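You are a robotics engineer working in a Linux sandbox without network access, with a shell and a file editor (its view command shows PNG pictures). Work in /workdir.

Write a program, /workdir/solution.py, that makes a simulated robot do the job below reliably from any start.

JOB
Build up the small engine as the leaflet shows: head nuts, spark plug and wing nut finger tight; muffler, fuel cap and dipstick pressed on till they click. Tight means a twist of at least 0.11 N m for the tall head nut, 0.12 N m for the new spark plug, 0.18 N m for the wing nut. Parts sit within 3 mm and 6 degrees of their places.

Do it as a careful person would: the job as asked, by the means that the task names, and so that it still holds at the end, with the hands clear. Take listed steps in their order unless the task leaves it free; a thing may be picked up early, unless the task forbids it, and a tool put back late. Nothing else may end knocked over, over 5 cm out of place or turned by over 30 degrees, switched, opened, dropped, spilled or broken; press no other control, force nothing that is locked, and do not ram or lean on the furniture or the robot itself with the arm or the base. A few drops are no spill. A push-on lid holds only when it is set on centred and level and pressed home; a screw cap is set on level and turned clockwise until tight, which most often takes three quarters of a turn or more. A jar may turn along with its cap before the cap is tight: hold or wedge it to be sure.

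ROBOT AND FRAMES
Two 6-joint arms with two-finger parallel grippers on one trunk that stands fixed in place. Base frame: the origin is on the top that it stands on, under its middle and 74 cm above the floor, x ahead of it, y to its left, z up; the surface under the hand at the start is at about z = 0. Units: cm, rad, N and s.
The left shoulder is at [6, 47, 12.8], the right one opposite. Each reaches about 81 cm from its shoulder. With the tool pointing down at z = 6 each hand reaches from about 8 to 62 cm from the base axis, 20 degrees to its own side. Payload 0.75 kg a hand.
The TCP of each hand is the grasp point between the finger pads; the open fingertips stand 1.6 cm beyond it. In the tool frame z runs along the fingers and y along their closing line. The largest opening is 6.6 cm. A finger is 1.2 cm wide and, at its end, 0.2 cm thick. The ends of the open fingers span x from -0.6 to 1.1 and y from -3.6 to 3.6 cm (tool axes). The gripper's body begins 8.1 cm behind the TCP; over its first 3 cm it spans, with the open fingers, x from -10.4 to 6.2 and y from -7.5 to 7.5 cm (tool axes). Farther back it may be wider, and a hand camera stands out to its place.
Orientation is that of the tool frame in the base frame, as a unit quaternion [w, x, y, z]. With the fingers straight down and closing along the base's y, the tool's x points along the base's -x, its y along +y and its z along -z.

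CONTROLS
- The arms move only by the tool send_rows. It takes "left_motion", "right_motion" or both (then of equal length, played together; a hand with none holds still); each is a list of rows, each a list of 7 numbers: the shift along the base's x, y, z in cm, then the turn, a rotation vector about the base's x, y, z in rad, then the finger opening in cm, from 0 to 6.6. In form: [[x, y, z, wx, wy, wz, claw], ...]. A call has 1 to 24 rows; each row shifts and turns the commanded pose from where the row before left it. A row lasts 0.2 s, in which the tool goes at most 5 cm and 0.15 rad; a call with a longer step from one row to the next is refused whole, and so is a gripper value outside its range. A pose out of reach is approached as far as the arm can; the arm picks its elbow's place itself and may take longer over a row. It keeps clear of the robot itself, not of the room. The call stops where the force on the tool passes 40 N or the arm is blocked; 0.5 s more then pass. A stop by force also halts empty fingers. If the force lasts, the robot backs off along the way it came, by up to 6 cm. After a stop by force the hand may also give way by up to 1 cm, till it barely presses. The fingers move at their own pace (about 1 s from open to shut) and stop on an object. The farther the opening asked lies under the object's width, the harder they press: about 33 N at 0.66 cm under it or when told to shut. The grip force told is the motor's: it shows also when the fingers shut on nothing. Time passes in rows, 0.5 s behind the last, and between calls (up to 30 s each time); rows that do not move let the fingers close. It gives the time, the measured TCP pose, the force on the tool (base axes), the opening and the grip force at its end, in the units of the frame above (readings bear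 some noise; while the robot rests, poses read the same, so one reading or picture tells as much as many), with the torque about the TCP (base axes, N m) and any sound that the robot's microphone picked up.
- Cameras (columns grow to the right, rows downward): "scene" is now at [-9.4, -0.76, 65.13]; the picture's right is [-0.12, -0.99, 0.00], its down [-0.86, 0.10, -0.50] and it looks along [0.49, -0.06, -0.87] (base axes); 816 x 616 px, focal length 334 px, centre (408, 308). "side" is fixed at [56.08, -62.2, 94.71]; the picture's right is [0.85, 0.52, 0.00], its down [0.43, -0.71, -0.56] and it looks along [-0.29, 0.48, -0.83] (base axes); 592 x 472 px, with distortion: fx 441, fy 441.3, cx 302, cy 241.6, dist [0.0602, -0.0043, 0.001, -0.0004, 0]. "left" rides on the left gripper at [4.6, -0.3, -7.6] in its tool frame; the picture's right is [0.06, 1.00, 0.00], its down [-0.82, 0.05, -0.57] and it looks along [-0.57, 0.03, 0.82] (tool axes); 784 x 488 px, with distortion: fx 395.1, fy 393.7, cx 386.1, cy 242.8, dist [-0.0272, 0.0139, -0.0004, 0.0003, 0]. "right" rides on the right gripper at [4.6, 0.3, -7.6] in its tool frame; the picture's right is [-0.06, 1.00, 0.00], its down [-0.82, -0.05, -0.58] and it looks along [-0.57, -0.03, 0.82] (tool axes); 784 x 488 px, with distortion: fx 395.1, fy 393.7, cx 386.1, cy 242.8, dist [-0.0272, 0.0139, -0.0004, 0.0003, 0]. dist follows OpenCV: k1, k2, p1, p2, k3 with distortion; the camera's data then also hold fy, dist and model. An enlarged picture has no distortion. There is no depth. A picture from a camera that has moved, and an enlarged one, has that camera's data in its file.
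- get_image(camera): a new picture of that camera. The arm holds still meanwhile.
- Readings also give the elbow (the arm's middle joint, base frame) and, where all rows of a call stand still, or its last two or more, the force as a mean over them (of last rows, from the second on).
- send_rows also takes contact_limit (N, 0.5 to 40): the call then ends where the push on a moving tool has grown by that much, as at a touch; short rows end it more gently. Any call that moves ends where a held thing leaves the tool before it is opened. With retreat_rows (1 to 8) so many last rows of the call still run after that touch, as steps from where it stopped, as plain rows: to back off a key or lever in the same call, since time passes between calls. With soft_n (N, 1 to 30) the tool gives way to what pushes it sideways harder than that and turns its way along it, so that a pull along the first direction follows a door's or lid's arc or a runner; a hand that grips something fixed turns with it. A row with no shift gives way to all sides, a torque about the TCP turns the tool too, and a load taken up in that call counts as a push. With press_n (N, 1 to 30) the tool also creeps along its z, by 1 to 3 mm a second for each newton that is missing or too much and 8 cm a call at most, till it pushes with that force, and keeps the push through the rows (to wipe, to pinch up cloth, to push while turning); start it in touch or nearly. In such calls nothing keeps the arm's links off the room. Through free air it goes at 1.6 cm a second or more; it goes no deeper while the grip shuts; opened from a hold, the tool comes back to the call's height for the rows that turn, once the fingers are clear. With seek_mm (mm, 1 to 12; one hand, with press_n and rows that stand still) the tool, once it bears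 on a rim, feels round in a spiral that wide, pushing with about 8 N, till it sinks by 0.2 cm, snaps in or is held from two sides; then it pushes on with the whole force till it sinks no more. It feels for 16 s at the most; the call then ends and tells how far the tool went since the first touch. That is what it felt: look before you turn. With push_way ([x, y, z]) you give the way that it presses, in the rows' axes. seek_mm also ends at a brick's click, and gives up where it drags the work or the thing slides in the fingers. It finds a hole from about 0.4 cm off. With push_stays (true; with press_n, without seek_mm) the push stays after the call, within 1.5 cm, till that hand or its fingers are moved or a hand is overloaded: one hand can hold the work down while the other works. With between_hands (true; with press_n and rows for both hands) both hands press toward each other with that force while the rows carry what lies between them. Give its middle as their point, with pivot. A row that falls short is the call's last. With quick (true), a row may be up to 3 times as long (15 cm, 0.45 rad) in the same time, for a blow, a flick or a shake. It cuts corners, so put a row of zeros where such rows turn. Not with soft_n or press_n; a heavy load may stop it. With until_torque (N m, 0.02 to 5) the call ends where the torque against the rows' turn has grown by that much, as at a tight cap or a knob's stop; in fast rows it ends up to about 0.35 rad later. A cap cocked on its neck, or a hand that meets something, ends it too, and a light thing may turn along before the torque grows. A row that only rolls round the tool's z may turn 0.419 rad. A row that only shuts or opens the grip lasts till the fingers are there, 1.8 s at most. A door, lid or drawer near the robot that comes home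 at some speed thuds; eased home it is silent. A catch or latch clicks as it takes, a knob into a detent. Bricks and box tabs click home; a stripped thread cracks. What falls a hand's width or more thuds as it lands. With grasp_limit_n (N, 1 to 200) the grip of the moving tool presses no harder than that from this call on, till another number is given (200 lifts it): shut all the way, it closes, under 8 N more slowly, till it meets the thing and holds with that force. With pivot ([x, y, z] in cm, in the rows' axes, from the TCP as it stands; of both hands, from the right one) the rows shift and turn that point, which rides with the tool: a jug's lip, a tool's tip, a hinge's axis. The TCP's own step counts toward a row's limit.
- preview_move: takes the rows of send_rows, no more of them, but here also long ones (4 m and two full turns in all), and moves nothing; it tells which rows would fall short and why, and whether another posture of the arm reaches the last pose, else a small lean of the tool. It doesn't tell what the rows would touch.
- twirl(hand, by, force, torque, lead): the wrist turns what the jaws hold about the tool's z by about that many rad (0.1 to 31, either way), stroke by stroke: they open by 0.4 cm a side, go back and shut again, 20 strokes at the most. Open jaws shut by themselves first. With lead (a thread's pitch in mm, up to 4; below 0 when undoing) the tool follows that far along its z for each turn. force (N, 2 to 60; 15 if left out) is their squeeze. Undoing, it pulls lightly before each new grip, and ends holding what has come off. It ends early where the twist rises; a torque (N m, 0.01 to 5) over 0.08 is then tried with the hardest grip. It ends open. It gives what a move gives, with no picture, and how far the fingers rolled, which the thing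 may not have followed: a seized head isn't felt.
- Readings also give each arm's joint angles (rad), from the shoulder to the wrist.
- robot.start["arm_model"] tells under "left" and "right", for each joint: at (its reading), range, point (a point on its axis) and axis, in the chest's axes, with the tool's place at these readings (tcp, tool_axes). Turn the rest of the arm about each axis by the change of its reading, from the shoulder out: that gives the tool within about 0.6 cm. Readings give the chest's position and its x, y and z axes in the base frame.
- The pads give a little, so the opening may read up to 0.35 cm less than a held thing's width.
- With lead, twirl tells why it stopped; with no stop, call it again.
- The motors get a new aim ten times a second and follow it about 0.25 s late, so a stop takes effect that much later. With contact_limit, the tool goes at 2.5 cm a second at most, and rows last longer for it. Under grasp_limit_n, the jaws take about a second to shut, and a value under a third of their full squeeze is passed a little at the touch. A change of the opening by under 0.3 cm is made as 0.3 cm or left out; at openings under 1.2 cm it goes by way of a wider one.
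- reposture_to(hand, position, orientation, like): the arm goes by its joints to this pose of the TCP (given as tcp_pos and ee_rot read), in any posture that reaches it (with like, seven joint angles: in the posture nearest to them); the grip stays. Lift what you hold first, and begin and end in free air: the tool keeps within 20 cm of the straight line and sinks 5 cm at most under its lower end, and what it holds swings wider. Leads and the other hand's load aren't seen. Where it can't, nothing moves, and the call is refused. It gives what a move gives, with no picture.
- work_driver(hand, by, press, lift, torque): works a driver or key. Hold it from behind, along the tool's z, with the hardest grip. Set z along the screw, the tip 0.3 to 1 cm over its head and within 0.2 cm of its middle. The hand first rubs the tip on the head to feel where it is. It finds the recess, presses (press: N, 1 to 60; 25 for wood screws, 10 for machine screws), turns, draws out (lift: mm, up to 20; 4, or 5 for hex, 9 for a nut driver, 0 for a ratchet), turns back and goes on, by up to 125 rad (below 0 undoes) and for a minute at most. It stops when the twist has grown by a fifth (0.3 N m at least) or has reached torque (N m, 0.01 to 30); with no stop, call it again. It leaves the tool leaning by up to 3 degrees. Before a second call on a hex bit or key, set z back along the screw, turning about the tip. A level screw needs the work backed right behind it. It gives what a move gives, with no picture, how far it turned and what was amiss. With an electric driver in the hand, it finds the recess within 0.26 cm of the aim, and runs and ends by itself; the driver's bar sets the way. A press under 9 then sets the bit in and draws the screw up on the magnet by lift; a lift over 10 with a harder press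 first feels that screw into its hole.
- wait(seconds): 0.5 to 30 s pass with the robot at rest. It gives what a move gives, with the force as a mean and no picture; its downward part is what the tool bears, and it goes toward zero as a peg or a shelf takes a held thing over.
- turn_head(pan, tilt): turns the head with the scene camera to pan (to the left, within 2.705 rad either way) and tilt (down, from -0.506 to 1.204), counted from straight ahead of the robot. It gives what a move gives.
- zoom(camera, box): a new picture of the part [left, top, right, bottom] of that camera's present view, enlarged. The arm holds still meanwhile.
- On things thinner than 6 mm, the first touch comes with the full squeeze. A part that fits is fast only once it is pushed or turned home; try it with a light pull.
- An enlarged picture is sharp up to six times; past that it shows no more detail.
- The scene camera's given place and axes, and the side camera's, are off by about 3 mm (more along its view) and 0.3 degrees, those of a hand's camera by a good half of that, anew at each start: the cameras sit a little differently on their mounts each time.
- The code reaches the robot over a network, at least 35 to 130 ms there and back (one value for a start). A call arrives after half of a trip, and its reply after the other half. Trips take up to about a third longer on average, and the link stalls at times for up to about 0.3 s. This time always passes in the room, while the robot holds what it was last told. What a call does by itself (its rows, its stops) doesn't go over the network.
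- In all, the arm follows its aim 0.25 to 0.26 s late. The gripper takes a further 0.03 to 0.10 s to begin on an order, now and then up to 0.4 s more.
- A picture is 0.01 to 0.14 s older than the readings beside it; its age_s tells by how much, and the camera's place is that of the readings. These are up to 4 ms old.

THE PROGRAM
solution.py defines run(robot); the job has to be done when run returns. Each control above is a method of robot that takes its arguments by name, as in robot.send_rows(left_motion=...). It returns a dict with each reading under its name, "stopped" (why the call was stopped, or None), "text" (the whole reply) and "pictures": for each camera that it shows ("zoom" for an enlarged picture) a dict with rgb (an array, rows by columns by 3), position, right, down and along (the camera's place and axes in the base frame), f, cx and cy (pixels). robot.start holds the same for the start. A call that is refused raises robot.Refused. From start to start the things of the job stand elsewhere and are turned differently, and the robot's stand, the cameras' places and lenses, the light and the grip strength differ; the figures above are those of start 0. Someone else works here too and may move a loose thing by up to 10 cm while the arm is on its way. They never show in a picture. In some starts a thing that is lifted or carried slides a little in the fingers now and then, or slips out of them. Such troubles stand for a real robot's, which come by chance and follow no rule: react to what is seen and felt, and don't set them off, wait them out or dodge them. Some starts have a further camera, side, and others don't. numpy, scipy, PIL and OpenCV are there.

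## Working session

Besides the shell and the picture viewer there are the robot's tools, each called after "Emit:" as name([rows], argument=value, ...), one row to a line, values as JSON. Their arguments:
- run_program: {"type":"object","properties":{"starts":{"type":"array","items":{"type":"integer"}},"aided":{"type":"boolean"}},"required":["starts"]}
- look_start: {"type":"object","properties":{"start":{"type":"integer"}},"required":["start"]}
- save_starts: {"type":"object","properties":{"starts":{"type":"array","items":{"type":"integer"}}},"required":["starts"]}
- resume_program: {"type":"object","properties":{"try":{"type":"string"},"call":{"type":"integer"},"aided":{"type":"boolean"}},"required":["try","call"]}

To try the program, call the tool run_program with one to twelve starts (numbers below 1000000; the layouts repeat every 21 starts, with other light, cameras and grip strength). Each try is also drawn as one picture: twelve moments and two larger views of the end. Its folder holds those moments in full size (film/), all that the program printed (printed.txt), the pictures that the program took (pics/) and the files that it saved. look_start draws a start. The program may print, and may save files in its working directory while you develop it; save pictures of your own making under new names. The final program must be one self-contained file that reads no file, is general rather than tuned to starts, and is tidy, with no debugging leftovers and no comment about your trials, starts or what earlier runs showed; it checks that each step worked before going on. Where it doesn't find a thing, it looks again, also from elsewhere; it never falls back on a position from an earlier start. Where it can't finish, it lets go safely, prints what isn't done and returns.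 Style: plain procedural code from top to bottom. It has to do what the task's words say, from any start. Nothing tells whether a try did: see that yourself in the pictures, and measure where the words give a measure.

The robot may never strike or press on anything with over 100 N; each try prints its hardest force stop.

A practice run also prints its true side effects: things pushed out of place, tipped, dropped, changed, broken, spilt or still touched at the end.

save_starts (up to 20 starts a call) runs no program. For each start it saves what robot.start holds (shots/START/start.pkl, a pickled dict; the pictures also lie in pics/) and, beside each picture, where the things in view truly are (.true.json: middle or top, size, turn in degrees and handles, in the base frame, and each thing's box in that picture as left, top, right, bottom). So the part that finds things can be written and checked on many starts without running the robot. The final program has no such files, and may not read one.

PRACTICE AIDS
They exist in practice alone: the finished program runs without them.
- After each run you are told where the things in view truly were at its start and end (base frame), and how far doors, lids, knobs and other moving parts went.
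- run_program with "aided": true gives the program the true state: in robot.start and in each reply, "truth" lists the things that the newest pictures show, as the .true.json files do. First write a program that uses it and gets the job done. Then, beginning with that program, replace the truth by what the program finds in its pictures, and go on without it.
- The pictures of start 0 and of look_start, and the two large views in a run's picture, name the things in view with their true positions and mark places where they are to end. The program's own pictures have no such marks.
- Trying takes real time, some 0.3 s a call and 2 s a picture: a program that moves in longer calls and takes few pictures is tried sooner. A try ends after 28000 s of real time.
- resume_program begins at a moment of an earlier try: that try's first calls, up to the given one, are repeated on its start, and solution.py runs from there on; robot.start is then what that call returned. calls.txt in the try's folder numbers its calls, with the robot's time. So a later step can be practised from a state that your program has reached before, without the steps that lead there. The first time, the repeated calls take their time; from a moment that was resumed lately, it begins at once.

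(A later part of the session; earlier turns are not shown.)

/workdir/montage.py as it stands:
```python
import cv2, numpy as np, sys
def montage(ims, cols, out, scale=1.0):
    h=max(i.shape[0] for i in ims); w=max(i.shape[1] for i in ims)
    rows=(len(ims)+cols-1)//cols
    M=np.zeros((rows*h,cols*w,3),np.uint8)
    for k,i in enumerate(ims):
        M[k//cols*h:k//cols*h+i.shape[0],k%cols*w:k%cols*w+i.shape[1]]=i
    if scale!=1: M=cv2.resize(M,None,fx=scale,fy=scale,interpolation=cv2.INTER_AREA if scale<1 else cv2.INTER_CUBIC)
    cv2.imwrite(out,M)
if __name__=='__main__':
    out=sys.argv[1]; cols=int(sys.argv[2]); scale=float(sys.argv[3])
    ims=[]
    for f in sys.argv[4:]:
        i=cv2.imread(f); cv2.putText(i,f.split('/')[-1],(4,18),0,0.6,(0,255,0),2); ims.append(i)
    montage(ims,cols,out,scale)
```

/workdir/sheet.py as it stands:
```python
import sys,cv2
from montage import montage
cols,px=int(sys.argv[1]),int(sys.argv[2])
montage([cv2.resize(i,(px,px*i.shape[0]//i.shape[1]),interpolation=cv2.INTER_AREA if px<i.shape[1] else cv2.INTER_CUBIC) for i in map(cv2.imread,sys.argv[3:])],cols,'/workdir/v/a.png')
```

```bash
cd /workdir && cat src/i_grasps.py
```

```text
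# ---------------------------------------------------------------- choosing grasps

SPINS = pose(rotation=spins(2, np.arange(24) * 15 * DEG))
LEANS = np.arange(-180, 180, 7.5) * DEG
TOO_TIGHT = 1.5


def gripping(hold, lean=0.0, flip=0):
    """The tool's pose in the part's frame for a grip, leaning from the part's axis."""
    square = turn(np.cross((0, 1, 0), hold.closing) * 90 * DEG)
    return backed(pose(hold.at, square @ about_z(np.pi * flip) @ about_y(np.pi - lean)), hold.depth)


@lru_cache(None)
def grasps_of(name):
    """The ways to hold a part, each with the tool's pose in the part's frame."""
    grasps, edges = [], shape_of(name).creases[:, :3]
    edges = edges[distance_to(shape_of(name), edges) < shape_of(name).step]
    for hold in KINDS[name].grips:
        hulls = [hull_planes(piece, 0) for piece in hand_pieces(hold.width)]
        endwise = hold.closing is UP
        leans = LEANS[::12] if endwise and KINDS[name].folds != 2 else LEANS
        for lean, flip in product(leans, range(1 + (endwise or hold.at[:2].any()))):
            tool = gripping(hold, lean, flip)
            points = place(inverse(tool), edges)
            if all((points @ planes[:, :3].T + planes[:, 3]).max(1).min() > -0.13 for planes in hulls):
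                grasps.append(SimpleNamespace(**vars(hold), tool=tool))
    for grasp in grasps:
        if name == 'dipstick' and norm((grasp.tool @ world.arms['left'].mount)[:2, 3]) < 5:
            grasp.cost += 0.7  # the knob would hide the rod from the hand's camera
    return grasps


def alike(name, frame, any_spin=False):
    """The poses of a part that come to the same thing."""
    folds = KINDS[name].folds
    return frame @ SPINS[::24 if folds == 1 else 12 if folds == 2 and not any_spin else 1]


def posture_cost(joints):
    """Grows where the arm is stretched, folded, twisted or near a limit."""
    q = np.moveaxis(joints, -1, 0)
    cost = 8 * (0.8 - q[2]).clip(0) ** 2 + 4 * (q[2] - 2.6).clip(0) ** 2 + 3 * (0.7 - q[4]).clip(0) ** 2 + \
        0.12 * q[3] ** 2 + 0.03 * q[5] ** 2 + 10 * (np.abs(q[5]) - 2.7).clip(0) ** 2
    return np.where(in_range(joints), cost, np.inf)


def visit_costs(hand, tools):
    """The cost of the postures for each series of poses (series, poses, 4, 4), and those postures."""
    joints = backward(hand, tools)
    smooth = np.abs(np.diff(joints, axis=1)).max((1, 2), initial=0) < 1.0
    from_base = norm(place(tools, [(0, 3.2, -4), (0, -3.2, -4)]) - SHOULDER[hand] * [1, 1, 0], axis=-1).min(-1)
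    return np.where(smooth, (posture_cost(joints) + 0.8 * (16.5 - from_base).clip(0)).max(1), np.inf), joints


def room_cost(hand, costs, joints, openings, obstacles):
    """What the tight places add to some costs; from TOO_TIGHT on, the hand would touch something."""
    added, possible = np.full(len(costs), np.inf), np.isfinite(costs)
    if possible.any():
        rooms = [arm_room(hand, joints[possible].reshape(-1, 6), opening, obstacles) for opening in openings]
        room = np.reshape(rooms, (len(openings), possible.sum(), -1)).min((0, 2))
        added[possible] = 0.3 / (room.clip(0) + 0.15) - 10 * room.clip(max=0)
    return added


def with_room(hand, options, openings, obstacles):
    added = room_cost(hand, options.costs, options.joints, openings, obstacles)
    return np.where(added < TOO_TIGHT, options.costs + added, np.inf)


def open_width(grasp):
    return min(grasp.width + (0.4 if grasp.sink else 0.9), 6.6)


def goals_on_engine(name, seat):
    """The poses at which a part may be let go over its seat, with their costs and the height of the way down."""
    kind = KINDS[name]
    frames = [alike(name, shifted(world.engine @ seat, UP * height), True) for height in kind.let_go]
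    heights = np.repeat(kind.let_go, len(frames[0]))
    return SimpleNamespace(frames=np.vstack(frames), costs=np.abs(heights - heights[0]), rises=kind.entry + 1.5 - heights,
                           heights=heights, dearest=DEAR)


def lift_of(part):
    """How far a part has to go straight up to come free."""
    foot = part.frame[:3, 3]
    if part.seated:
        return 1.5 + max(part.seat[2, 3] + KINDS[part.name].entry - foot[2], 0)
    if 'rack' in world.furniture and distance_to(bulk_of('rack'), place(inverse(world.furniture['rack']), foot + UP * 0.5)) < 0:
        return 1.2 + RACK_TOP - foot[2]
    return 1.1 if part.frame[2, 3] < STAND_TOP - 0.4 or tilt(part.frame) > 0.5 else 1.5


def pick_frames(part):
    """The frames of a part that a grasp may be applied to; of a roundish one that lies, the first is rolled level."""
    x, y, z = part.frame[2, :3]
    level = wrapped(np.arctan2(-x, y), np.pi) * (abs(z) < 0.8 and KINDS[part.name].folds != 2)
    return alike(part.name, part.frame @ pose(rotation=about_z(level)))


def pick_options(part, hand, hold, tools):
    """Rates some poses of the tool for a pick; each is first raised as far as the table asks."""
    index = np.nonzero((tools[:, 2, 2] < -0.4) & (np.abs(tools[:, 2, 1]) < 0.45))[0]
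    rises = (-over_table(tools[index], open_width(hold))).clip(0)
    tools = shifted(tools[index], rises[:, None] * UP)
    costs, joints = visit_costs(hand, np.stack([backed(tools, 5.5), backed(tools, 2), tools, shifted(tools, UP * lift_of(part))], 1))
    costs += hold.cost + 1.5 * (tools[:, 2, 2] + 1) + 6 * tools[:, 2, 1] ** 2
    costs += np.where(hold.depth - rises * tools[:, 2, 2] < TIP - 0.08, 1.5 * rises, np.inf)
    for tried in world.tried:
        unlike = norm(tools[:, :3, 2] - tried[:3, 2], axis=1) + norm(np.cross(tools[:, :3, 1], tried[:3, 1]), axis=1)
        costs += 0.8 * (unlike < 0.3) * (norm(tools[:, :3, 3] - tried[:3, 3], axis=1) < 3)
    return SimpleNamespace(tools=tools, costs=costs, joints=joints, index=index)


def put_options(goals, hand, grip, opening):
    tools = goals.frames @ grip
    index = np.nonzero((tools[:, 2, 2] < 0.15) & (np.abs(tools[:, 2, 1]) < 0.5))[0]
    tools, rises = tools[index], goals.rises[index, None] * UP
    costs, joints = visit_costs(hand, np.stack([shifted(tools, rises), shifted(tools, rises / 2), tools, backed(tools, 2.5)], 1))
    costs += goals.costs[index] + 1.5 * (tools[:, 2, 2] + 1) + np.where(over_table(tools, opening) > -0.3, 0, np.inf)
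    return SimpleNamespace(tools=tools, costs=costs, joints=joints, index=index)


def odd_grasps(part):
    """Grasps a little askew that get at a part in a tight place, found by a random search."""
    random, obstacles, frames, grasps = np.random.default_rng(len(world.tried)), things([part]), pick_frames(part), []
    for hand, hold in product(HANDS, KINDS[part.name].grips):
        square = np.array([grasp.tool for grasp in grasps_of(part.name) if grasp.at is hold.at])
        spin, choice = np.mgrid[:len(frames), :len(square)].reshape(2, -1)
        askew, best = np.zeros((len(spin), 3)), []
        for scatter in (0.8, 0.5, 0.3, 0.15):
            askew = (askew + random.normal(0, scatter, askew.shape)).clip(-1, 1)
            bent = pose(UP * hold.depth, Rotation.from_rotvec(askew * [0.2, 0.1, 0.4]).as_matrix())
            tools = square[choice] @ backed(bent, hold.depth)
            picks = pick_options(part, hand, hold, frames[spin] @ tools)
            costs = picks.costs + room_cost(hand, picks.costs, picks.joints, [open_width(hold)], obstacles)
            order = np.argsort(costs + 0.4 * askew[picks.index, 2] ** 2)[:min(12, np.isfinite(costs).sum())]
            best = picks.index[order].repeat(10)
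            if not len(best):
                break
            spin, choice, askew = spin[best], choice[best], askew[best]
        grasps += [SimpleNamespace(**{**vars(hold), 'cost': hold.cost + 0.8 * bend ** 2}, tool=tools[k])
                   for k, bend in zip(best[:30:10], askew[:30:10, 2])]
    return grasps


def plan_move(part, goals, more_grasps=()):
    """The best grasp to take a part from where it is to one of some goals."""
    obstacles, frames, options = things([part]), pick_frames(part), []
    for hand, grasp in product(HANDS, [*grasps_of(part.name), *more_grasps]):
        picks = pick_options(part, hand, grasp, frames @ grasp.tool)
        if np.isfinite(picks.costs).any() and grasp.cost < goals.dearest:
            puts = put_options(goals, hand, grasp.tool, open_width(grasp))
            options.append((picks.costs.min() + puts.costs.min(initial=np.inf), hand, grasp, picks, puts))
    best = SimpleNamespace(cost=np.inf)
    for bound, hand, grasp, picks, puts in sorted(options, key=lambda option: option[0]):
        if bound + 0.3 >= best.cost:
            break
        pick_costs = with_room(hand, picks, [open_width(grasp)], obstacles)
        if pick_costs.min() + puts.costs.min() < best.cost:
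            put_costs = with_room(hand, puts, [grasp.width, min(grasp.width + KINDS[part.name].spread, 6.6)], obstacles)
            while (pick_costs.min() + put_costs.min() < best.cost
                   and not clears_base(hand, picks.joints[pick_costs.argmin()], open_width(grasp))):
                pick_costs[pick_costs.argmin()] = np.inf
            if pick_costs.min() + put_costs.min() < best.cost:
                best = SimpleNamespace(cost=pick_costs.min() + put_costs.min(), hand=hand, grasp=grasp,
                                       pick=picks.tools[pick_costs.argmin()], put=puts.tools[put_costs.argmin()],
                                       goal=puts.index[put_costs.argmin()])
    return best


def resting_pose(name, spot, yaw, lean, spin):
    """A part on the table with its middle over a spot, its top leaning by so many degrees towards yaw."""
    shape, rotation = shape_of(name), about_z(yaw) @ about_y(lean * DEG) @ about_z((90 + spin) * DEG)
    low = (shape.creases[:, :3] @ rotation[2]).min()
    return pose((*(spot - (rotation @ shape.middle)[:2]), -low), rotation)


def free_spots(part):
    """For each arm a roomy spot in easy reach, and one between the arms."""
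    spots = np.mgrid[10:46:1.5, -48:48.1:1.5].reshape(2, -1).T
    around = np.vstack([polygon(radius, 12) for radius in (0.1, 2.5, 5)])
    balls = np.dstack([spots[:, None] + around, np.ones((len(spots), len(around)))])
    obstacles = things([part])
    room = np.minimum(room_around(balls, 0.0, obstacles), room_around(balls + UP * 8, 0.0, obstacles))
    reach = np.array([norm(spots - SHOULDER[hand][:2], axis=1) for hand in HANDS])
    merits = [room.clip(max=3) - 0.01 * (reach[k] - 38) ** 2 - 0.03 * norm(spots - part.frame[:2, 3], axis=1) for k in (0, 1)]
    return [spots[merit.argmax()] for merit in merits + [room.clip(max=3) - 0.01 * (reach.max(0) - 38) ** 2]]


def turning_poses(name, spot):
    """Goals for a flat part that lies upside down, with their costs: tipped so that it falls on its foot, or else just moved."""
    tipped = [(shifted(resting_pose(name, spot, yaw * DEG, 52, spin), UP * height), 0.3 * height)
              for yaw, spin, height in product(range(0, 360, 30), (-90, 90), (0.5, 2.0, 3.5))]
    return tipped + [(frame, 6) for frame in alike(name, shifted(resting_pose(name, spot, 0, *UPSIDE_DOWN), UP * 0.1))]


def goals_on_table(part, goals):
    """Poses on the table from which the part could well be taken to its goals."""
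    frames, costs, kind = [], [], KINDS[part.name]
    for spot, (lean, spin) in product(free_spots(part), kind.rests):
        yaw = heading(SHOULDER[HANDS[int(spot[1] < 0)]][:2] - spot)
        for swing in [0] if lean == 0 and kind.folds != 1 else [0, -50, 50] if lean else range(0, 360, 60):
            frame = resting_pose(part.name, spot, yaw + swing * DEG, lean, spin)
            if room_around(outer_points(part.name, frame[None]), 0.0, things([part]))[0] > 1:
                stand_in = SimpleNamespace(**{**vars(part), 'frame': frame})
                real, part.frame = part.frame, None
                cost = plan_move(stand_in, goals).cost
                part.frame = real
                options = [(option, 0) for option in alike(part.name, shifted(frame, UP * 0.1), lean == 0)]
                if kind.rests == [UPRIGHT] and tilt(real) > 2:
                    options = turning_poses(part.name, spot)
                frames += [option for option, _ in options]
                costs += [cost + extra for _, extra in options]
    return SimpleNamespace(frames=np.reshape(frames, (-1, 4, 4)), costs=np.array(costs), rises=np.full(len(costs), 3.0),
                           dearest=np.inf)
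```

```bash
cd /workdir && rm -f v/a.png; P=runs/058_start319/pics; python3 sheet.py 3 520 $P/874_right.png $P/880_right.png $P/883_right.png $P/890_right.png runs/058_start319/film/08_1302s.png $P/895_zoom.png
```

```text
(no output)
```

View /workdir/v/a.png

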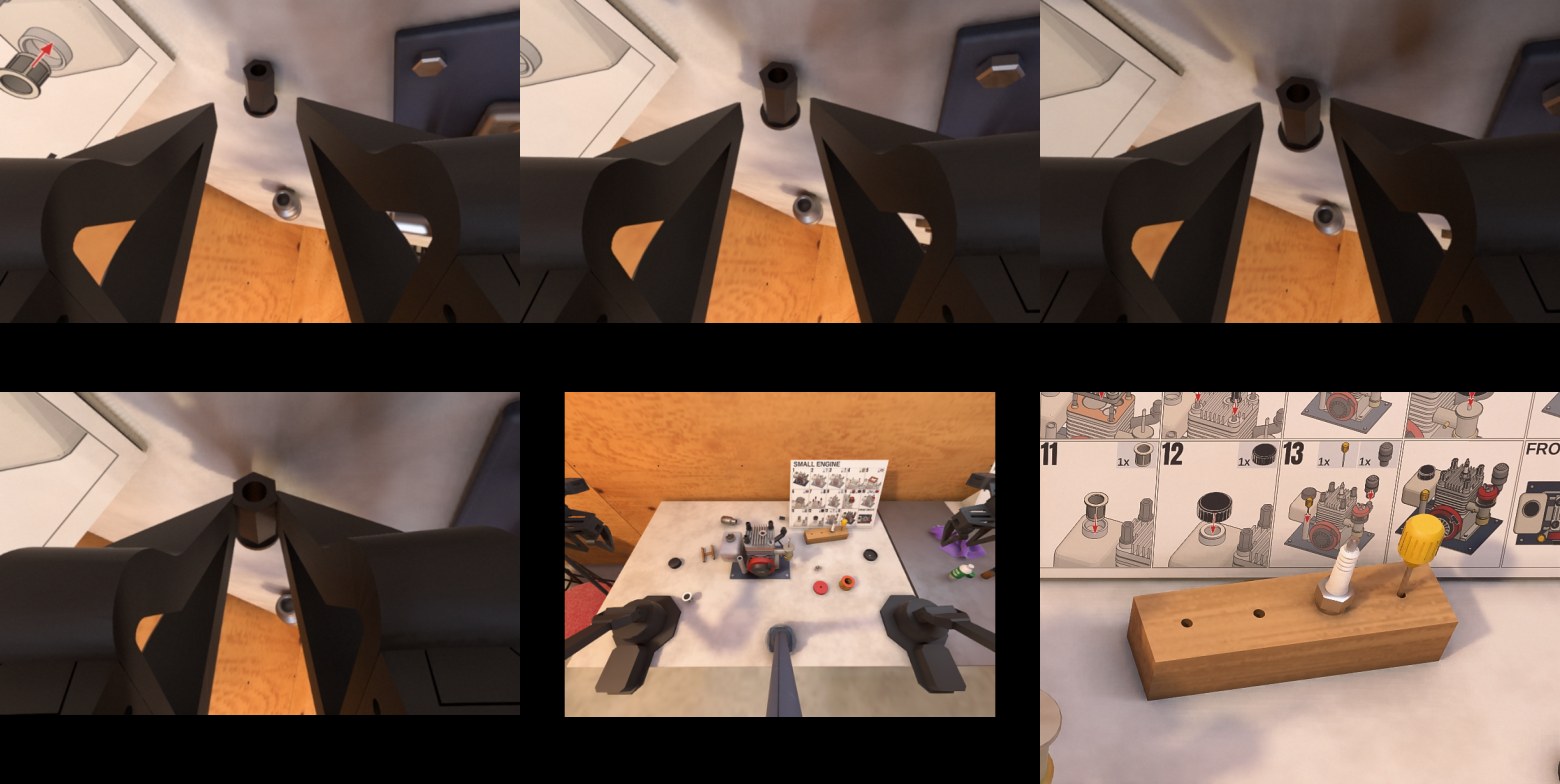

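```bash
cd /workdir && cat plan_lib.py && ls t_*.py && cat src/g_world.py
```

```text
from dev import *
RUNS={int(d.split('start')[1]):d for d in sorted(glob.glob('/workdir/runs/02[89]_start*')+glob.glob('/workdir/runs/03[01]_start*'))}
import dev
def cb(hand,joints,op):
    tool=forward(hand,joints); b=place(tool,hand_balls(3.0)[:,:3]); r=norm(b[...,:2]-SHOULDER[hand][:2],axis=-1)-hand_balls(3.0)[:,3]
    return norm(place(tool,[(0,3.2,-4),(0,-3.2,-4)])-SHOULDER[hand]*[1,1,0],axis=-1).min()>15.5
dev.clears_base=cb
def load(k):
    f=sorted(glob.glob(RUNS[k]+'/ck_*.pkl'),key=lambda f:int(f.split('_')[-1][:-4]))[0]
    vars(world).update(pickle.load(open(f,'rb')))
    if 'wing nut' in missing():
        n,F=[t for t in truth_parts(k) if t[0]=='wing nut'][0]
        d=[middle_of(p.name,p.frame)-middle_of(a,G) for p in world.parts for a,G in truth_parts(k) if a==p.name and norm(middle_of(p.name,p.frame)-middle_of(a,G))<2 and norm(middle_of(a,G)-middle_of(n,F))<25]
        world.parts.append(new_part(n,shifted(F,np.median(d,0)*[1,1,0])))
STEPS=[(name,seat) for name,kind in KINDS.items() for seat in kind.seats]
def seat_it(part,seat): part.seat,part.seated,part.frame=seat,True,world.engine@seat
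def why(part,more=()):
    obs=things([part])
    for hand in HANDS:
        bests=[]; n=0
        for g in [*grasps_of(part.name),*more]:
            P=pick_options(part,hand,g,pick_frames(part)@g.tool); ok=np.isfinite(P.costs); n+=ok.sum()
            if ok.any():
                r=arm_room(hand,P.joints[ok].reshape(-1,6),open_width(g),obs).reshape(ok.sum(),-1); i=r.min(1).argmax()
                bests.append((r[i].min(),g,P.joints[ok][i,r[i].argmin()],r[i].argmin(),P.costs[ok][i],P.joints[ok][i]))
        for r,g,q,st,c,Q in sorted(bests,key=lambda b:-b[0])[:3]:
            e,w,T=arm_links(hand,q); B=hand_balls(open_width(g)); rows=[]
            for o in [None]+obs:
                rr=room_around(place(T,B[:,:3])[:,None],B[:,3:],[o] if o else []); i=rr.argmin()
                if o is None: base=rr[i]
                fr=room_around((w+(e-w)*np.linspace(0,.6,6)[:,None])[None],3.5,[o] if o else [])[0]
                if rr[i]<.3 and (o is None or rr[i]<base): rows.append((o[0] if o else 'post',round(rr[i],2),B[i,:3].round(1).tolist()))
                if fr<.3: rows.append((o[0] if o else 'post','forearm',round(fr,2)))
            print('     ',hand,n,'reachable; room',round(r,2),'cost',round(c,2),'stage',st,'tilt',round(180-tilt(T)/DEG),'grip',g.at,'base',cb(hand,Q,3),q,*rows)
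def upto(k,name):
    load(k)
    for n,seat in STEPS:
        ps=[p for p in world.parts if p.name==n and not p.seated]
        if n==name: ps[0].seat=seat; return ps[0]
        seat_it(ps[0],seat)
t_18.py
t_at.py
t_b.py
t_blob.py
t_blob2.py
t_blob3.py
t_c.py
t_cal.py
t_cal2.py
t_creep.py
t_creep2.py
t_d.py
t_dip.py
t_dipplan.py
t_edge.py
t_eng.py
t_eng2.py
t_fallplan.py
t_first.py
t_flip.py
t_flipplan.py
t_g.py
t_gasket.py
t_hard.py
t_held.py
t_hung.py
t_id.py
t_knuckle.py
t_leaf.py
t_look.py
t_loss.py
t_model.py
t_newest.py
t_newest2.py
t_nut.py
t_odd.py
t_or.py
t_plan.py
t_plug.py
t_post.py
t_prev.py
t_prev2.py
t_prof.py
t_push.py
t_retreat.py
t_retreat2.py
t_roll.py
t_roll2.py
t_sag.py
t_see.py
t_self.py
t_slip.py
t_st.py
t_st2.py
t_stuck.py
t_survey.py
t_survey_.py
t_thor.py
t_tr.py
t_twist.py
t_v.py
t_valve.py
t_w2.py
t_w3.py
t_why.py
t_wing.py
t_z.py


# ---------------------------------------------------------------- what is known of the robot and the room

class Trouble(Exception):
    """Something didn't go as planned."""


def ask(control, **arguments):
    reply = getattr(world.robot, control)(**arguments)
    if 'time_s' in reply:
        world.reading, world.clicked = reply, world.clicked or 'snap' in str(reply.get('heard'))
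    return reply


def read_tool(hand):
    return pose(world.reading[hand + '_tcp_pos'], Rotation.from_quat(np.roll(world.reading[hand + '_ee_rot'], -1)).as_matrix())


def read_joints(hand, read):
    return backward(hand, shifted(read, stand_error(hand)))


def joints_now(hand):
    return read_joints(hand, read_tool(hand)) + joint_errors(hand)


def tool_now(hand):
    return forward(hand, joints_now(hand))


def width_now(hand):
    return world.reading[hand + '_gripper_width']


def engine_pose(errors):
    return pose(errors[:3], about_z(errors[3]))


def camera_pose(camera, read, errors):
    """Where a camera truly is when its pose reads so."""
    errors = errors[FIRST_ERROR[camera]:]
    if camera in HANDS:
        mount = world.arms[camera].mount
        tool = forward(camera, read_joints(camera, read @ inverse(mount)) + errors[:6])
        read, errors = shifted(tool, errors[6:9] - stand_error(camera)) @ mount, errors[9:]
    return read @ pose(errors[:3], turn(errors[3:6]))


def sighting_misfit(sighting, errors):
    expected = inverse(camera_pose(sighting.camera, sighting.read, errors)) @ engine_pose(errors)
    change = inverse(sighting.seen) @ expected
    return sighting.weight @ np.r_[place(change, UP * DECK) - UP * DECK, turn_vector(change[:3, :3])]


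def calibrate():
    """Finds the errors of the readings that best explain all sightings of the engine."""
    for _ in range(2):
        normal, pull = np.diag(ERROR_SPREADS ** -2), -world.errors / ERROR_SPREADS ** 2
        for sighting in world.sightings:
            first = FIRST_ERROR[sighting.camera]
            used = np.r_[:4, first:first + (15 if sighting.camera in HANDS else 6)]
            misfit = sighting_misfit(sighting, world.errors)
            if sighting.rates is None or len(world.sightings) < 12:
                sighting.rates = np.array([(sighting_misfit(sighting, world.errors + 1e-5 * step) - misfit) / 1e-5
                                           for step in np.eye(len(pull))[used]])
            trust = 1 / (1 + sighting.settled * (misfit @ misfit) / 30)
            normal[np.ix_(used, used)] += trust * sighting.rates @ sighting.rates.T
            pull[used] -= trust * sighting.rates @ misfit
        world.errors = world.errors + np.linalg.solve(normal, pull)
    world.engine = engine_pose(world.errors)


def things(without=()):
    """The name and pose of everything that stands about or is held."""
    found = [('engine', world.engine), *world.furniture.items()]
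    for part in world.parts:
        if part.frame is not None and not any(part is left_out for left_out in without):
            found.append((part.name, tool_now(part.hand) @ part.in_hand if part.hand else part.frame))
    return found


def lens_view(camera, frame):
    """What a camera would show from a pose, without the picture."""
    return SimpleNamespace(**{**vars(world.lenses[camera]), 'frame': frame, 'hulls': [], 'things': []})


def hide_behind_robot(view, camera, postures):
    """Tells a view what of the robot stands in its way; of a camera's own arm, only the fingers do."""
    pieces = [(corners, 0.3) for corners in POST_CORNERS[1:]]
    for hand, joints in postures.items():
        elbow, wrist, tool = arm_links(hand, joints)
        corners = [place(tool, piece) for piece in hand_pieces(width_now(hand))]
        corners += [link_corners(elbow, wrist, 3.2), link_corners(SHOULDER[hand], elbow, 4.5)]
        pieces += [(piece, 0.12) for piece in corners[:6]] + [(piece, 0.3) for piece in corners[6:] if hand != camera]
    view.hulls = [hull_planes(corners, margin) for corners, margin in pieces if shows_in(view, corners)]
    return view


def look(camera, at=None, half=12.0):
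    """A new view, enlarged round a point if one is given."""
    if at is None:
        picture = ask('get_image', camera=camera)['pictures'][camera]
    else:
        whole = lens_view(camera, tool_now(camera) @ world.arms[camera].mount if camera in HANDS else world.lenses[camera].frame)
        size = whole.size / np.clip(whole.size[1] / (2 * half * pixels_per_cm(whole, at)), 1.2, 6)
        corner = np.clip(project(whole, at) - size / 2, 0, whole.size - size)
        picture = ask('zoom', camera=camera, box=[int(v) for v in (*corner, *(corner + size))])['pictures']['zoom']
    view = make_view(picture)
    view.camera, view.read = camera, view.frame
    view.frame = camera_pose(camera, view.read, world.errors)
    return hide_behind_robot(view, camera, {hand: joints_now(hand) for hand in HANDS})


def hide_behind(views, without=(), engine=True):
    """Tells the views which things may stand in the way of the one sought."""
    for view in views:
        view.things = [(bulk_of(name), frame) for name, frame in things(without)[not engine:]
                       if shows_in(view, box_corners(shape_of(name), frame))]
    return views


def fit_engine(view, reach):
    """The engine as a view shows it, if it does; it may be so far from where it is thought to be."""
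    hide_behind([view], engine=False)
    free = freedom(place(world.engine, UP * DECK), [0.6 * reach] * 3, [reach * (0.025 if view.camera in HANDS else 0.008)] * 3)
    starts = [turned(world.engine, view.frame[:3, 2] * angle, free.pivot)
              for angle in np.arange(-int(reach / 2), int(reach / 2) + 1) * 0.04]
    result = search(shape_of('engine'), starts, [view], free, reach) if reach > 0.5 else \
        fit(shape_of('engine'), world.engine, [view], free, [0.3, 0.2, 0.15, 0.1, 0.07, 0.05])
    return result if result.score > 0.38 and result.count > 120 else None


def sight_engine(view, reach=0.25):
    """Learns from a view of the engine, and gives the engine's pose as that view shows it."""
    result = fit_engine(view, reach)
    if result is None:
        return None
    spread = np.kron(np.eye(2), result.frame[:3, :3].T) @ result.free.twists
    doubt = spread @ np.linalg.inv(result.information - 0.999 * np.eye(6)) @ spread.T + np.diag([0.02] * 3 + [0.1 * DEG] * 3) ** 2
    seen = inverse(view.frame) @ result.frame
    world.sightings.append(SimpleNamespace(camera=view.camera, read=view.read, seen=seen, rates=None, settled=reach <= 0.5,
                                           weight=np.linalg.cholesky(np.linalg.inv(doubt)).T))
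    calibrate()
    view.frame = camera_pose(view.camera, view.read, world.errors)
    return view.frame @ seen
```

```bash
cd /workdir && cat src/h_motion.py && cat src/b_arm.py && sed -n '/^KINDS/,/^}/p' src/f_things.py
```

```text
# ---------------------------------------------------------------- keeping clear

JOINT_LOW = np.array([-2.9, -1.6, 0.42, -2.6, 0.22, -2.9])
JOINT_HIGH = np.array([2.9, 1.19, 3.02, 2.6, 2.14, 2.9])
END_STOPS = np.array([[-3.04, -1.8, 0.05, -3.04, 0.05, -3.04], [3.04, 1.215, 3.1, 3.04, 2.19, 3.04]])
REST_POSTURE = np.array([0, -0.75, 1.95, 0, 1.85, 0])
FAR = 5.0


def in_range(joints):
    return ((joints > JOINT_LOW) & (joints < JOINT_HIGH)).all(-1)


def room_around(centres, radii, obstacles):
    """The least distance of each set of balls (sets, balls, 3) from the robot's posts and the obstacles."""
    x, y, z = np.moveaxis(centres, -1, 0)
    room, low, high = np.full(z.shape, FAR), centres.min((0, 1)), centres.max((0, 1))
    for (px, py), half, top in POSTS:
        if (low[:2] - half - FAR < (px, py)).all() and (high[:2] + half + FAR > (px, py)).all():
            dx, dy = np.abs(x - px), np.abs(y - py)
            room = np.minimum(room, np.maximum(np.max([dx, dy, (dx + dy) / np.sqrt(2)], 0) - half, z - top))
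    for name, frame in obstacles:
        bulk = bulk_of(name)
        corners = box_corners(bulk, frame)
        first, last = corners.min(0), corners.max(0)
        if (first < high).all() and (last > low).all():
            near = (z < last[2]) & (x > first[0]) & (x < last[0]) & (y > first[1]) & (y < last[1])
            distance = distance_to(bulk, place(inverse(frame), centres[near]))
            room[near] = np.minimum(room[near], np.where(distance < bulk.margin - 1e-3, distance, FAR))
    return (room - radii).min(1)


def arm_room(hand, joints, opening, obstacles):
    """How far the hand and the forearm stay from the obstacles in each of some postures, and from the post as the robot reckons."""
    elbow, wrist, tool = arm_links(hand, joints)
    balls, read = hand_balls(opening), shifted(forward(hand, joints - joint_errors(hand)), -stand_error(hand))
    forearm = wrist[:, None] + (elbow - wrist)[:, None] * np.linspace(0, 0.6, 6)[:, None]
    rooms = [room_around(place(tool, balls[:, :3]), balls[:, 3], obstacles), room_around(forearm, 3.5, obstacles) * 2]
    return np.min(rooms + [norm(place(read, balls[balls[:, 3] == 1, :3])[..., :2], axis=-1).min(1) - 3.6], 0)


def over_table(tools, opening):
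    """The height of the hand's lowest point."""
    balls = hand_balls(opening)
    return (tools[..., 2, :3] @ balls[:, :3].T - balls[:, 3]).min(-1) + tools[..., 2, 3] + 0.05


def outer_points(name, frames):
    points = bulk_of(name).creases[:, :3]
    return place(frames, points[::1 + len(points) // 150])


def held_by(hand):
    return next((part for part in world.parts if part.hand == hand), None)


def path_room(hand, path):
    """How far the arm and its load stay from everything else in each of some postures; height over the table counts less."""
    part, tools = held_by(hand), forward(hand, path)
    opening, obstacles = world.arms[hand].opening if part is None else width_now(hand), things([part])
    room, height = arm_room(hand, path, opening, obstacles), over_table(tools, opening)
    if part is not None:
        points = outer_points(part.name, tools @ part.in_hand)
        room, height = np.minimum(room, room_around(points, 0.0, obstacles)), np.minimum(height, points[..., 2].min(1))
    return np.min([room, height + 0.1, 0.3 * height + 0.6], 0)


# ---------------------------------------------------------------- moving

def dead_band(hand, joints):
    """The middle and half width of the band by which each joint trails its aim, from weight and friction."""
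    elbow, wrist, tool = arm_links(hand, joints)
    outward = np.array([np.cos(joints[0]), np.sin(joints[0]), 0])
    elbow, wrist, tip = (np.array([elbow, wrist, tool[:3, 3]]) - SHOULDER[hand]) @ outward
    shoulder_load, elbow_load = 0.081 * elbow + 0.084 * wrist + 0.03 * tip, 0.084 * wrist + 0.03 * tip - 0.114 * elbow
    return (1e-3 * np.array([0, -2.7 * shoulder_load, -3.2 * elbow_load, 0, -0.5, 0]),
            1e-3 * np.array([4.5, max(2.0 * abs(shoulder_load), 4), 2.1 * abs(elbow_load), 3.3, 1.5, 3.5]))


def aim_for(hand, joints, ways=0):
    """The aim that brings the arm to some true angles. One beyond an end stop would make the robot swing to another posture."""
    middle, half = dead_band(hand, joints)
    return np.clip(joints - joint_errors(hand) + middle + ways * half + world.arms[hand].bias, *END_STOPS)


def set_aim(hand, aim):
    """Sends the arm to an aim close by. Going by the joints leaves no doubt about where the aim is; rows serve otherwise."""
    arm, target = world.arms[hand], shifted(forward(hand, aim), -stand_error(hand))
    try:
        reply = ask('reposture_to', hand=hand, position=target[:3, 3].tolist(), like=world.reading[hand + '_joint angles'],
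                    orientation=np.roll(Rotation.from_matrix(target[:3, :3]).as_quat(), 1).tolist())
    except world.robot.Refused:
        reply = ask('send_rows', **{hand + '_motion': [row for row, _ in rows_through(hand, [aim], arm.opening)]})
    arm.aim = aim
    return not reply['stopped']


def retake(hand):
    """Sets the aim, which is unknown after a stop, to where the arm stands."""
    arm = world.arms[hand]
    arm.aim, arm.bias = joints_now(hand) - joint_errors(hand), np.zeros(6)
    set_aim(hand, aim_for(hand, joints_now(hand)))


def rows_through(hand, aims, opening):
    """Rows that lead the aim through these joint angles, each with the aim at its end."""
    rows, last = [], world.arms[hand].aim
    for aim in aims:
        step = difference(forward(hand, last), forward(hand, aim))
        count = int(max(norm(step[:3]) / 4.7, norm(step[3:]) / 0.143)) + 1
        ends = np.linspace(last, aim, count + 1)
        tools = forward(hand, ends)
        rows += [([*difference(a, b).tolist(), float(opening)], end) for a, b, end in zip(tools, tools[1:], ends[1:])]
        last = aim
    return rows


def aims_along(hand, path):
    """The aims for a path of true joint angles, leading every joint by its friction."""
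    anchor, ways, aims = joints_now(hand), np.zeros(6), []
    for joints in path:
        moving = np.abs(joints - anchor) > 7e-4
        ways, anchor = np.where(moving, np.sign(joints - anchor), ways), np.where(moving, joints, anchor)
        aims.append(aim_for(hand, joints, ways))
    return aims


def note_lag(hand, joints):
    """Learns by how much the arm fell short of a posture in free air."""
    arm, lag = world.arms[hand], np.clip(joints - joints_now(hand), -0.02, 0.02)
    arm.bias = np.clip(arm.bias + lag * np.clip(np.abs(lag) * 100, 0.3, 0.9), -0.03, 0.03)


def send(hand, rows, **limits):
    """Plays rows, each given with the aim at its end; tells if it got through."""
    for first in range(0, len(rows), 24):
        batch = rows[first:first + 24]
        reply = ask('send_rows', **{hand + '_motion': [row for row, _ in batch]}, **limits)
        world.arms[hand].aim = batch[-1][1]
        if reply['stopped'] or any('out of reach' in key for key in reply):
            retake(hand)
            return False
    return True


def play(hand, path, free=True):
    """Moves through true joint angles, a row each; tells if it got through."""
    done = send(hand, rows_through(hand, aims_along(hand, path), world.arms[hand].opening))
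    if done and free:
        note_lag(hand, path[-1])
    return done


def sunk(hand, depth):
    return backward(hand, shifted(tool_now(hand), -UP * depth))


def set_fingers(hand, opening, **limits):
    """Sets the fingers. The aim first gives up its lead, or the arm would creep on meanwhile."""
    arm, rest = world.arms[hand], aim_for(hand, sunk(hand, 0.08))
    rows = rows_through(hand, [rest], arm.opening)
    arm.opening = float(np.clip(opening, 0, 6.6))
    send(hand, rows + [([0.0] * 6 + [arm.opening], rest)] * 2, **limits)


def line(start, end, count):
    step = difference(start, end)
    return np.array([pose(start[:3, 3] + share * step[:3], turn(share * step[3:]) @ start[:3, :3])
                     for share in np.arange(1, count + 1) / count])


def glide(hand, target, pace=1.0, free=True):
    """Moves the tool along a straight line, by so many cm a row."""
    start = tool_now(hand)
    step = difference(start, target)
    path = backward(hand, line(start, target, int(max(norm(step[:3]), 15 * norm(step[3:])) / pace) + 1))
    if np.abs(np.diff(np.vstack([joints_now(hand), path]), axis=0)).max() > 0.6:
        raise Trouble('the wrist is at its limit')
    return play(hand, path, free)


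def settle(hand, target, tolerance=0.05, point=(0, 0, 0)):
    """Corrects the pose till a point of the tool is within tolerance of its place, or just clear of what lies under it."""
    arm, bias = world.arms[hand], world.arms[hand].bias
    if np.abs(backward(hand, target) - joints_now(hand)).max() > 0.1 and not glide(hand, target):
        raise Trouble('the arm was held up')
    for _ in range(7):
        now = tool_now(hand)
        miss = place(now, point) - place(target, point)
        if miss[2] > 0 and world.reading[hand + '_ft_force'][2] > 13:
            target, arm.bias = shifted(target, UP * (miss[2] + 0.03)), bias
        elif norm(miss) < tolerance and norm(difference(now, target)[3:]) < 0.012:
            break
        joints = backward(hand, target)
        if not set_aim(hand, aims_along(hand, [joints])[0]):
            retake(hand)
            raise Trouble('the arm was held up')
        note_lag(hand, joints)


def raised(hand, joints, height):
    """The posture with the hand that much higher. As far as the reach asks, the wrist is drawn in and the hand leans out."""
    _, wrist, tool = arm_links(hand, joints)
    offset = wrist + UP * height - SHOULDER[hand]
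    widest = np.sqrt(max(max(57.0, norm(wrist - SHOULDER[hand])) ** 2 - offset[2] ** 2, 1))
    outward, excess = unit(offset * [1, 1, 0]), max(norm(offset[:2]) - widest, 0)
    leaning = turned(tool, np.cross(outward, UP) * min(excess / HAND, 0.15) * (tool[2, 2] < -0.9), wrist)
    return np.clip(backward(hand, shifted(leaning, UP * height - outward * excess)), JOINT_LOW, JOINT_HIGH)


def rows_along(hand, corners):
    """Postures, a row each, along a path with corners; slow near its ends and corners."""
    path = []
    for start, end in zip(corners, corners[1:]):
        tools = forward(hand, np.linspace(start, end, 7))
        steps = np.array([difference(a, b) for a, b in zip(tools, tools[1:])])
        count = int(6 * max(norm(steps[:, :3], axis=1).max() / 3.6, norm(steps[:, 3:], axis=1).max() / 0.115)) + 2
        speeds = np.r_[0.5, np.ones(count - 2), 0.4]
        path += list(start + (np.cumsum(speeds) / speeds.sum())[:, None] * (end - start)) * bool(np.abs(end - start).max() > 1e-6)
    return np.array(path or corners[-1:])


def stops_near(hand, joints):
    """Postures by which the hand may leave a tight place."""
    tool = forward(hand, joints)
    inward = unit(SHOULDER[hand] - tool[:3, 3]) * [5, 5, 0]
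    tools = [backed(tool, 4), shifted(tool, inward + UP * 5), *(shifted(tool, (*aside, 1)) for aside in polygon(3, 6))]
    close = backward(hand, np.array(tools)).clip(JOINT_LOW, JOINT_HIGH)
    lifted = [raised(hand, base, height) for base in (joints, *close[:2]) for height in (4, 9, 16, 26)]
    return [*close, *lifted] + [base + swing * np.eye(6)[0] for base in lifted[1::8] for swing in (-0.25, 0.25)]


def free_way(hand, start, goal):
    """The corners of the shortest way that keeps well clear of everything, else of one that is no tighter than its ends."""
    stops = np.array([start, goal, REST_POSTURE, *stops_near(hand, start), *stops_near(hand, goal)])
    places, end_rooms = forward(hand, stops)[:, :3, 3], path_room(hand, stops[:2])
    lengths = 2 + np.maximum(norm(places - places[:, None], axis=-1) / 3.6, norm(stops - stops[:, None], axis=-1) / 0.115)
    free = {}
    while True:
        before, route = dijkstra(lengths, indices=1, return_predecessors=True)[1], [0]
        while route[-1] != 1:
            route.append(before[route[-1]])
        legs = {tuple(sorted(leg)) for leg in zip(route, route[1:])}
        if legs <= set(free):
            break
        for a, b in legs - set(free):
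            path = np.linspace(stops[a], stops[b], int(2 * lengths[a, b]))
            room, from_ends = path_room(hand, path), norm(forward(hand, path)[:, None, :3, 3] - places[:2], axis=-1)
            wanted = np.minimum(end_rooms - 0.2 + 0.2 * from_ends, 1.8).min(1)
            tight = (room < np.minimum(wanted - 0.3, 0.5)).any()
            free[a, b] = (room > np.minimum(end_rooms - 0.6 + 0.2 * (from_ends - 6).clip(0), 0.1).min(1)).all()
            lengths[a, b] = lengths[b, a] = lengths[a, b] + 20 * (wanted - room).clip(0).max() + 200 * tight + 2000 * (not free[a, b])
    if not all(free[leg] for leg in legs):
        raise Trouble('there is no free way')
    return stops[route]


def ease_off(hand):
    """Moves a hand that has run into something a little way towards the most room."""
    ways = unit(np.array(list(product((0.0, 1.0, -1.0), repeat=3))))
    tools = [shifted(tool_now(hand), ways * distance) for distance in (0.3, 0.7, 1.5)]
    rooms = np.array([path_room(hand, backward(hand, stage)) for stage in tools])
    if rooms[0, 0] < 0.2:
        glide(hand, tools[-1][rooms.sum(0).argmax()], 0.3, False)


def travel(hand, goal, opening=None):
    """Goes to a posture by a free way, and sets the fingers as soon as there is room for that."""
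    arm, before = world.arms[hand], world.arms[hand].opening
    after = arm.opening = opening or before
    path = rows_along(hand, free_way(hand, joints_now(hand), goal))
    cramped = np.argmax(path_room(hand, path[:10]) > 0.4) if abs(after - before) > 0.3 else 0
    for leg, width in ((path[:cramped], before), (path[cramped:], after)):
        arm.opening = width
        if len(leg) and not play(hand, leg):
            ease_off(hand)
            raise Trouble('the arm was held up')


def park(hand, watching=False):
    """Takes an arm out of the way, with its camera on the engine if it is to watch."""
    posture = REST_POSTURE + watching * np.array([heading(world.engine[:3, 3] - SHOULDER[hand]), 0, 0, 0, -0.5, 0])
    if np.abs(joints_now(hand) - posture).max() > 0.1:
        travel(hand, posture, 6.6)


def clears_base(hand, path, opening):
    """Whether the robot lets the hand come as near to the arm's own base as in these postures, with a little to spare."""
    tools = forward(hand, path)
    inward = (SHOULDER[hand] - tools[:, :3, 3]) * [1, 1, 0]
    if norm(inward, axis=1).min() > 30:
        return True
    closer = [aim_for(hand, joints) for joints in backward(hand, shifted(tools, 0.5 * unit(inward)))]
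    tools = forward(hand, np.vstack([np.linspace(world.arms[hand].aim, raised(hand, closer[0], 20), 6), closer]))
    rows = [[*difference(a, b).tolist(), min(opening + 0.5, 6.6)] for a, b in zip(tools, tools[1:])]
    return 'fall short' not in ask('preview_move', **{hand + '_motion': rows})['text']


# ---------------------------------------------------------------- the arms' geometry

HANDS = ('left', 'right')
SHOULDER = {'left': np.array([6.0, 47.0, 12.8]), 'right': np.array([6.0, -47.0, 12.8])}
UPPER_ARM, ELBOW_BEND, FOREARM, HAND = np.hypot(30, 5.955), np.arctan2(5.955, 30), 30.0, 19.97

world = SimpleNamespace()  # all that is known of the robot and the room
FIRST_ERROR = {'scene': 4, 'left': 10, 'right': 25}  # where each one's errors begin in world.errors
ERROR_SPREADS = np.r_[1e3, 1e3, 0.1, 1.0,  # the engine's place and turn
                      0.3, 0.3, 0.5, [0.3 * DEG] * 3,  # the scene camera
                      ([0.02, 0.01, 0.012, 0.06, 0.04, 0.05]  # each arm's joints,
                       + [0.7, 0.7, 0.15] + [0.15] * 3 + [0.2 * DEG] * 3) * 2]  # its stand and its camera


def joint_errors(hand):
    return world.errors[FIRST_ERROR[hand]:][:6]


def stand_error(hand):
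    return world.errors[FIRST_ERROR[hand]:][6:9]


def other(hand):
    return HANDS[hand == 'left']


def spins(axis, angles):
    """Rotations about the y (1) or z (2) axis for an array of angles."""
    a, b = (axis + 1) % 3, (axis + 2) % 3
    result = np.zeros(np.shape(angles) + (3, 3))
    result[..., axis, axis] = 1
    result[..., a, a] = result[..., b, b] = np.cos(angles)
    result[..., b, a], result[..., a, b] = np.sin(angles), -np.sin(angles)
    return result


def arm_links(hand, joints):
    """The elbow, the wrist and the tool's pose for one or many sets of joint angles."""
    q = np.moveaxis(np.asarray(joints, float), -1, 0)
    waist = spins(2, q[0])
    elbow = SHOULDER[hand] + stand_error(hand) + (waist @ spins(1, q[1] + ELBOW_BEND))[..., 2] * UPPER_ARM
    forearm = waist @ spins(1, q[1] + q[2])
    wrist = elbow + forearm[..., 2] * FOREARM
    rotation = forearm @ spins(2, q[3]) @ spins(1, q[4]) @ spins(2, q[5])
    return elbow, wrist, pose(wrist + rotation[..., 2] * HAND, rotation)


def forward(hand, joints):
    return arm_links(hand, joints)[2]


def backward(hand, tool):
    """The joint angles for one or many poses of the tool; a pose too far off gives a straight elbow."""
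    x, y, z = np.moveaxis(tool[..., :3, 3] - tool[..., :3, 2] * HAND - SHOULDER[hand] - stand_error(hand), -1, 0)
    bend = np.arccos(np.clip((x * x + y * y + z * z - UPPER_ARM ** 2 - FOREARM ** 2) / (2 * UPPER_ARM * FOREARM), -1, 1))
    waist = np.arctan2(y, x)
    lift = np.arctan2(np.hypot(x, y), z) - np.arctan2(FOREARM * np.sin(bend), UPPER_ARM + FOREARM * np.cos(bend))
    rest = (spins(2, waist) @ spins(1, lift + bend)).swapaxes(-1, -2) @ tool[..., :3, :3]
    return np.stack([waist, lift - ELBOW_BEND, bend + ELBOW_BEND, np.arctan2(rest[..., 1, 2], rest[..., 0, 2]),
                     np.arccos(rest[..., 2, 2].clip(-1, 1)), np.arctan2(rest[..., 2, 1], -rest[..., 2, 0])], -1)
KINDS = {  # in the leaflet's order
    'intake valve': valve_kind('intake valve', 82.3, 1.2),
    'exhaust valve': valve_kind('exhaust valve', 84.0, 1.0),
    'dowel sleeve': kind([(*stud, DECK - 0.7) for stud in STUDS[:2]], 3.93, [0.4, 0.9, 1.6],
                         [grip(0.85, 1.2, 1.25), grip(0.7, 1.4, 1.25, DEAR, UP)], [UPRIGHT, LYING]),
    'gasket': kind([(0, 0, DECK)], 3.23, [0.55, 0.9],
                   [grip((0, -4.25, 0.1), 1.9, 1.2), grip((0, 4.42, 0.1), 1.55, 1.2, 0.9),
                    *(grip((x, -0.2, 0.1), 3.0, 1.2, 0, CROSSWISE) for x in (-3.2, 3.2))],
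                   [UPRIGHT], folds=1, spread=0.6, squeeze=15),
    'head': kind([(0, 0, HEAD_FOOT)], 3.03, [0.0], [grip((0, -0.08, 2.75), 4.94, 1.35, sink=0.45)], [UPRIGHT], folds=1, spread=0.1),
    'head nut': kind([(*stud, HEAD_FOOT + BOSS) for stud in STUDS], 1.03, [0.45],
                     [grip(1.9, 1.73, 1.15), grip(1.4, 2.8, 1.15, DEAR, UP)], [UPRIGHT, (97, 0)], [UPSIDE_DOWN],
                     folds=6, stop=0.75, thread=thread(0.125, 0.2, grip(1.9, 1.73, 0.85))),
    'spark plug': kind([(*PLUG_HOLE, HEAD_FOOT + PLUG_BOSS - 1.25)], 1.25, [0.3],
                       [grip(2.1, 2.3, 1.05), grip(4.0, 1.22, 1.2, DEAR)], [(97, 0)], [UPRIGHT], folds=6,
                       stop=0.51, thread=thread(0.125, 0.22, grip(2.05, 2.42, 1.0))),
    'pan': kind([(*CARBURETTOR, 15.0)], 5.2, [0.0], [grip(0.8, 5.8, 1.1)], [UPRIGHT], [UPSIDE_DOWN]),
    'element': kind([(*CARBURETTOR, 15.3)], 4.9, [0.0], [grip(3.2, 5.1, 1.0)], [UPRIGHT], [LYING], squeeze=15),
    'lid': kind([(*CARBURETTOR, 18.0)], 1.3, [0.0], [grip(0.65, 5.8, 1.2)], [UPRIGHT], [UPSIDE_DOWN]),
    'wing nut': kind([(*CARBURETTOR, 19.2)], 1.0, [0.45],
                     [grip(1.25, 3.54, 1.15, 0, CROSSWISE), grip((0, 0.45, 0.46), 0.92, 1.25, DEAR, UP),
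                      grip((1.27, 0, 1.55), 0.9, 1.15, DEAR + 0.5, CROSSWISE)], [UPRIGHT, (90, 20), (90, -20), (117, 0)],
                     [LYING, UPSIDE_DOWN], folds=2, stop=0.6, thread=thread(0.1, 0.28, grip(1.25, 3.6, 0.85), 1.65, 0.6)),
    'strainer': kind([(*NECK, 12.7)], 3.0, [0.5, 1.0], [grip(3.1, 3.4, 1.2), grip(0.8, 2.66, 1.1, DEAR)],
                     [UPRIGHT, (82, 0)], [UPSIDE_DOWN], squeeze=15),
    'fuel cap': kind([(*NECK, 14.5)], 1.2, [0.4], [grip(1.1, 4.7, 1.0)], [UPRIGHT], [UPSIDE_DOWN], stop=0.4, top=2.0),
    'dipstick': kind([(*OIL_TUBE, 5.8)], 7.7, [0.5],
                     [grip(8.8, 2.3, 0.9), grip(7.2, 1.16, 1.2, DEAR), grip(4.0, 0.38, 1.3, DEAR + 0.5)],
                     [(83, 0)], stop=0.25, top=10.0),
    'muffler': kind([(*SPIGOT, 12.8)], 1.7, [0.5], [grip(3.7, 4.18, 0.8), grip(5.7, 4.18, 0.8, 0.1)],
                    [UPRIGHT, LYING], [UPSIDE_DOWN], stop=0.25, top=7.5),
}
```

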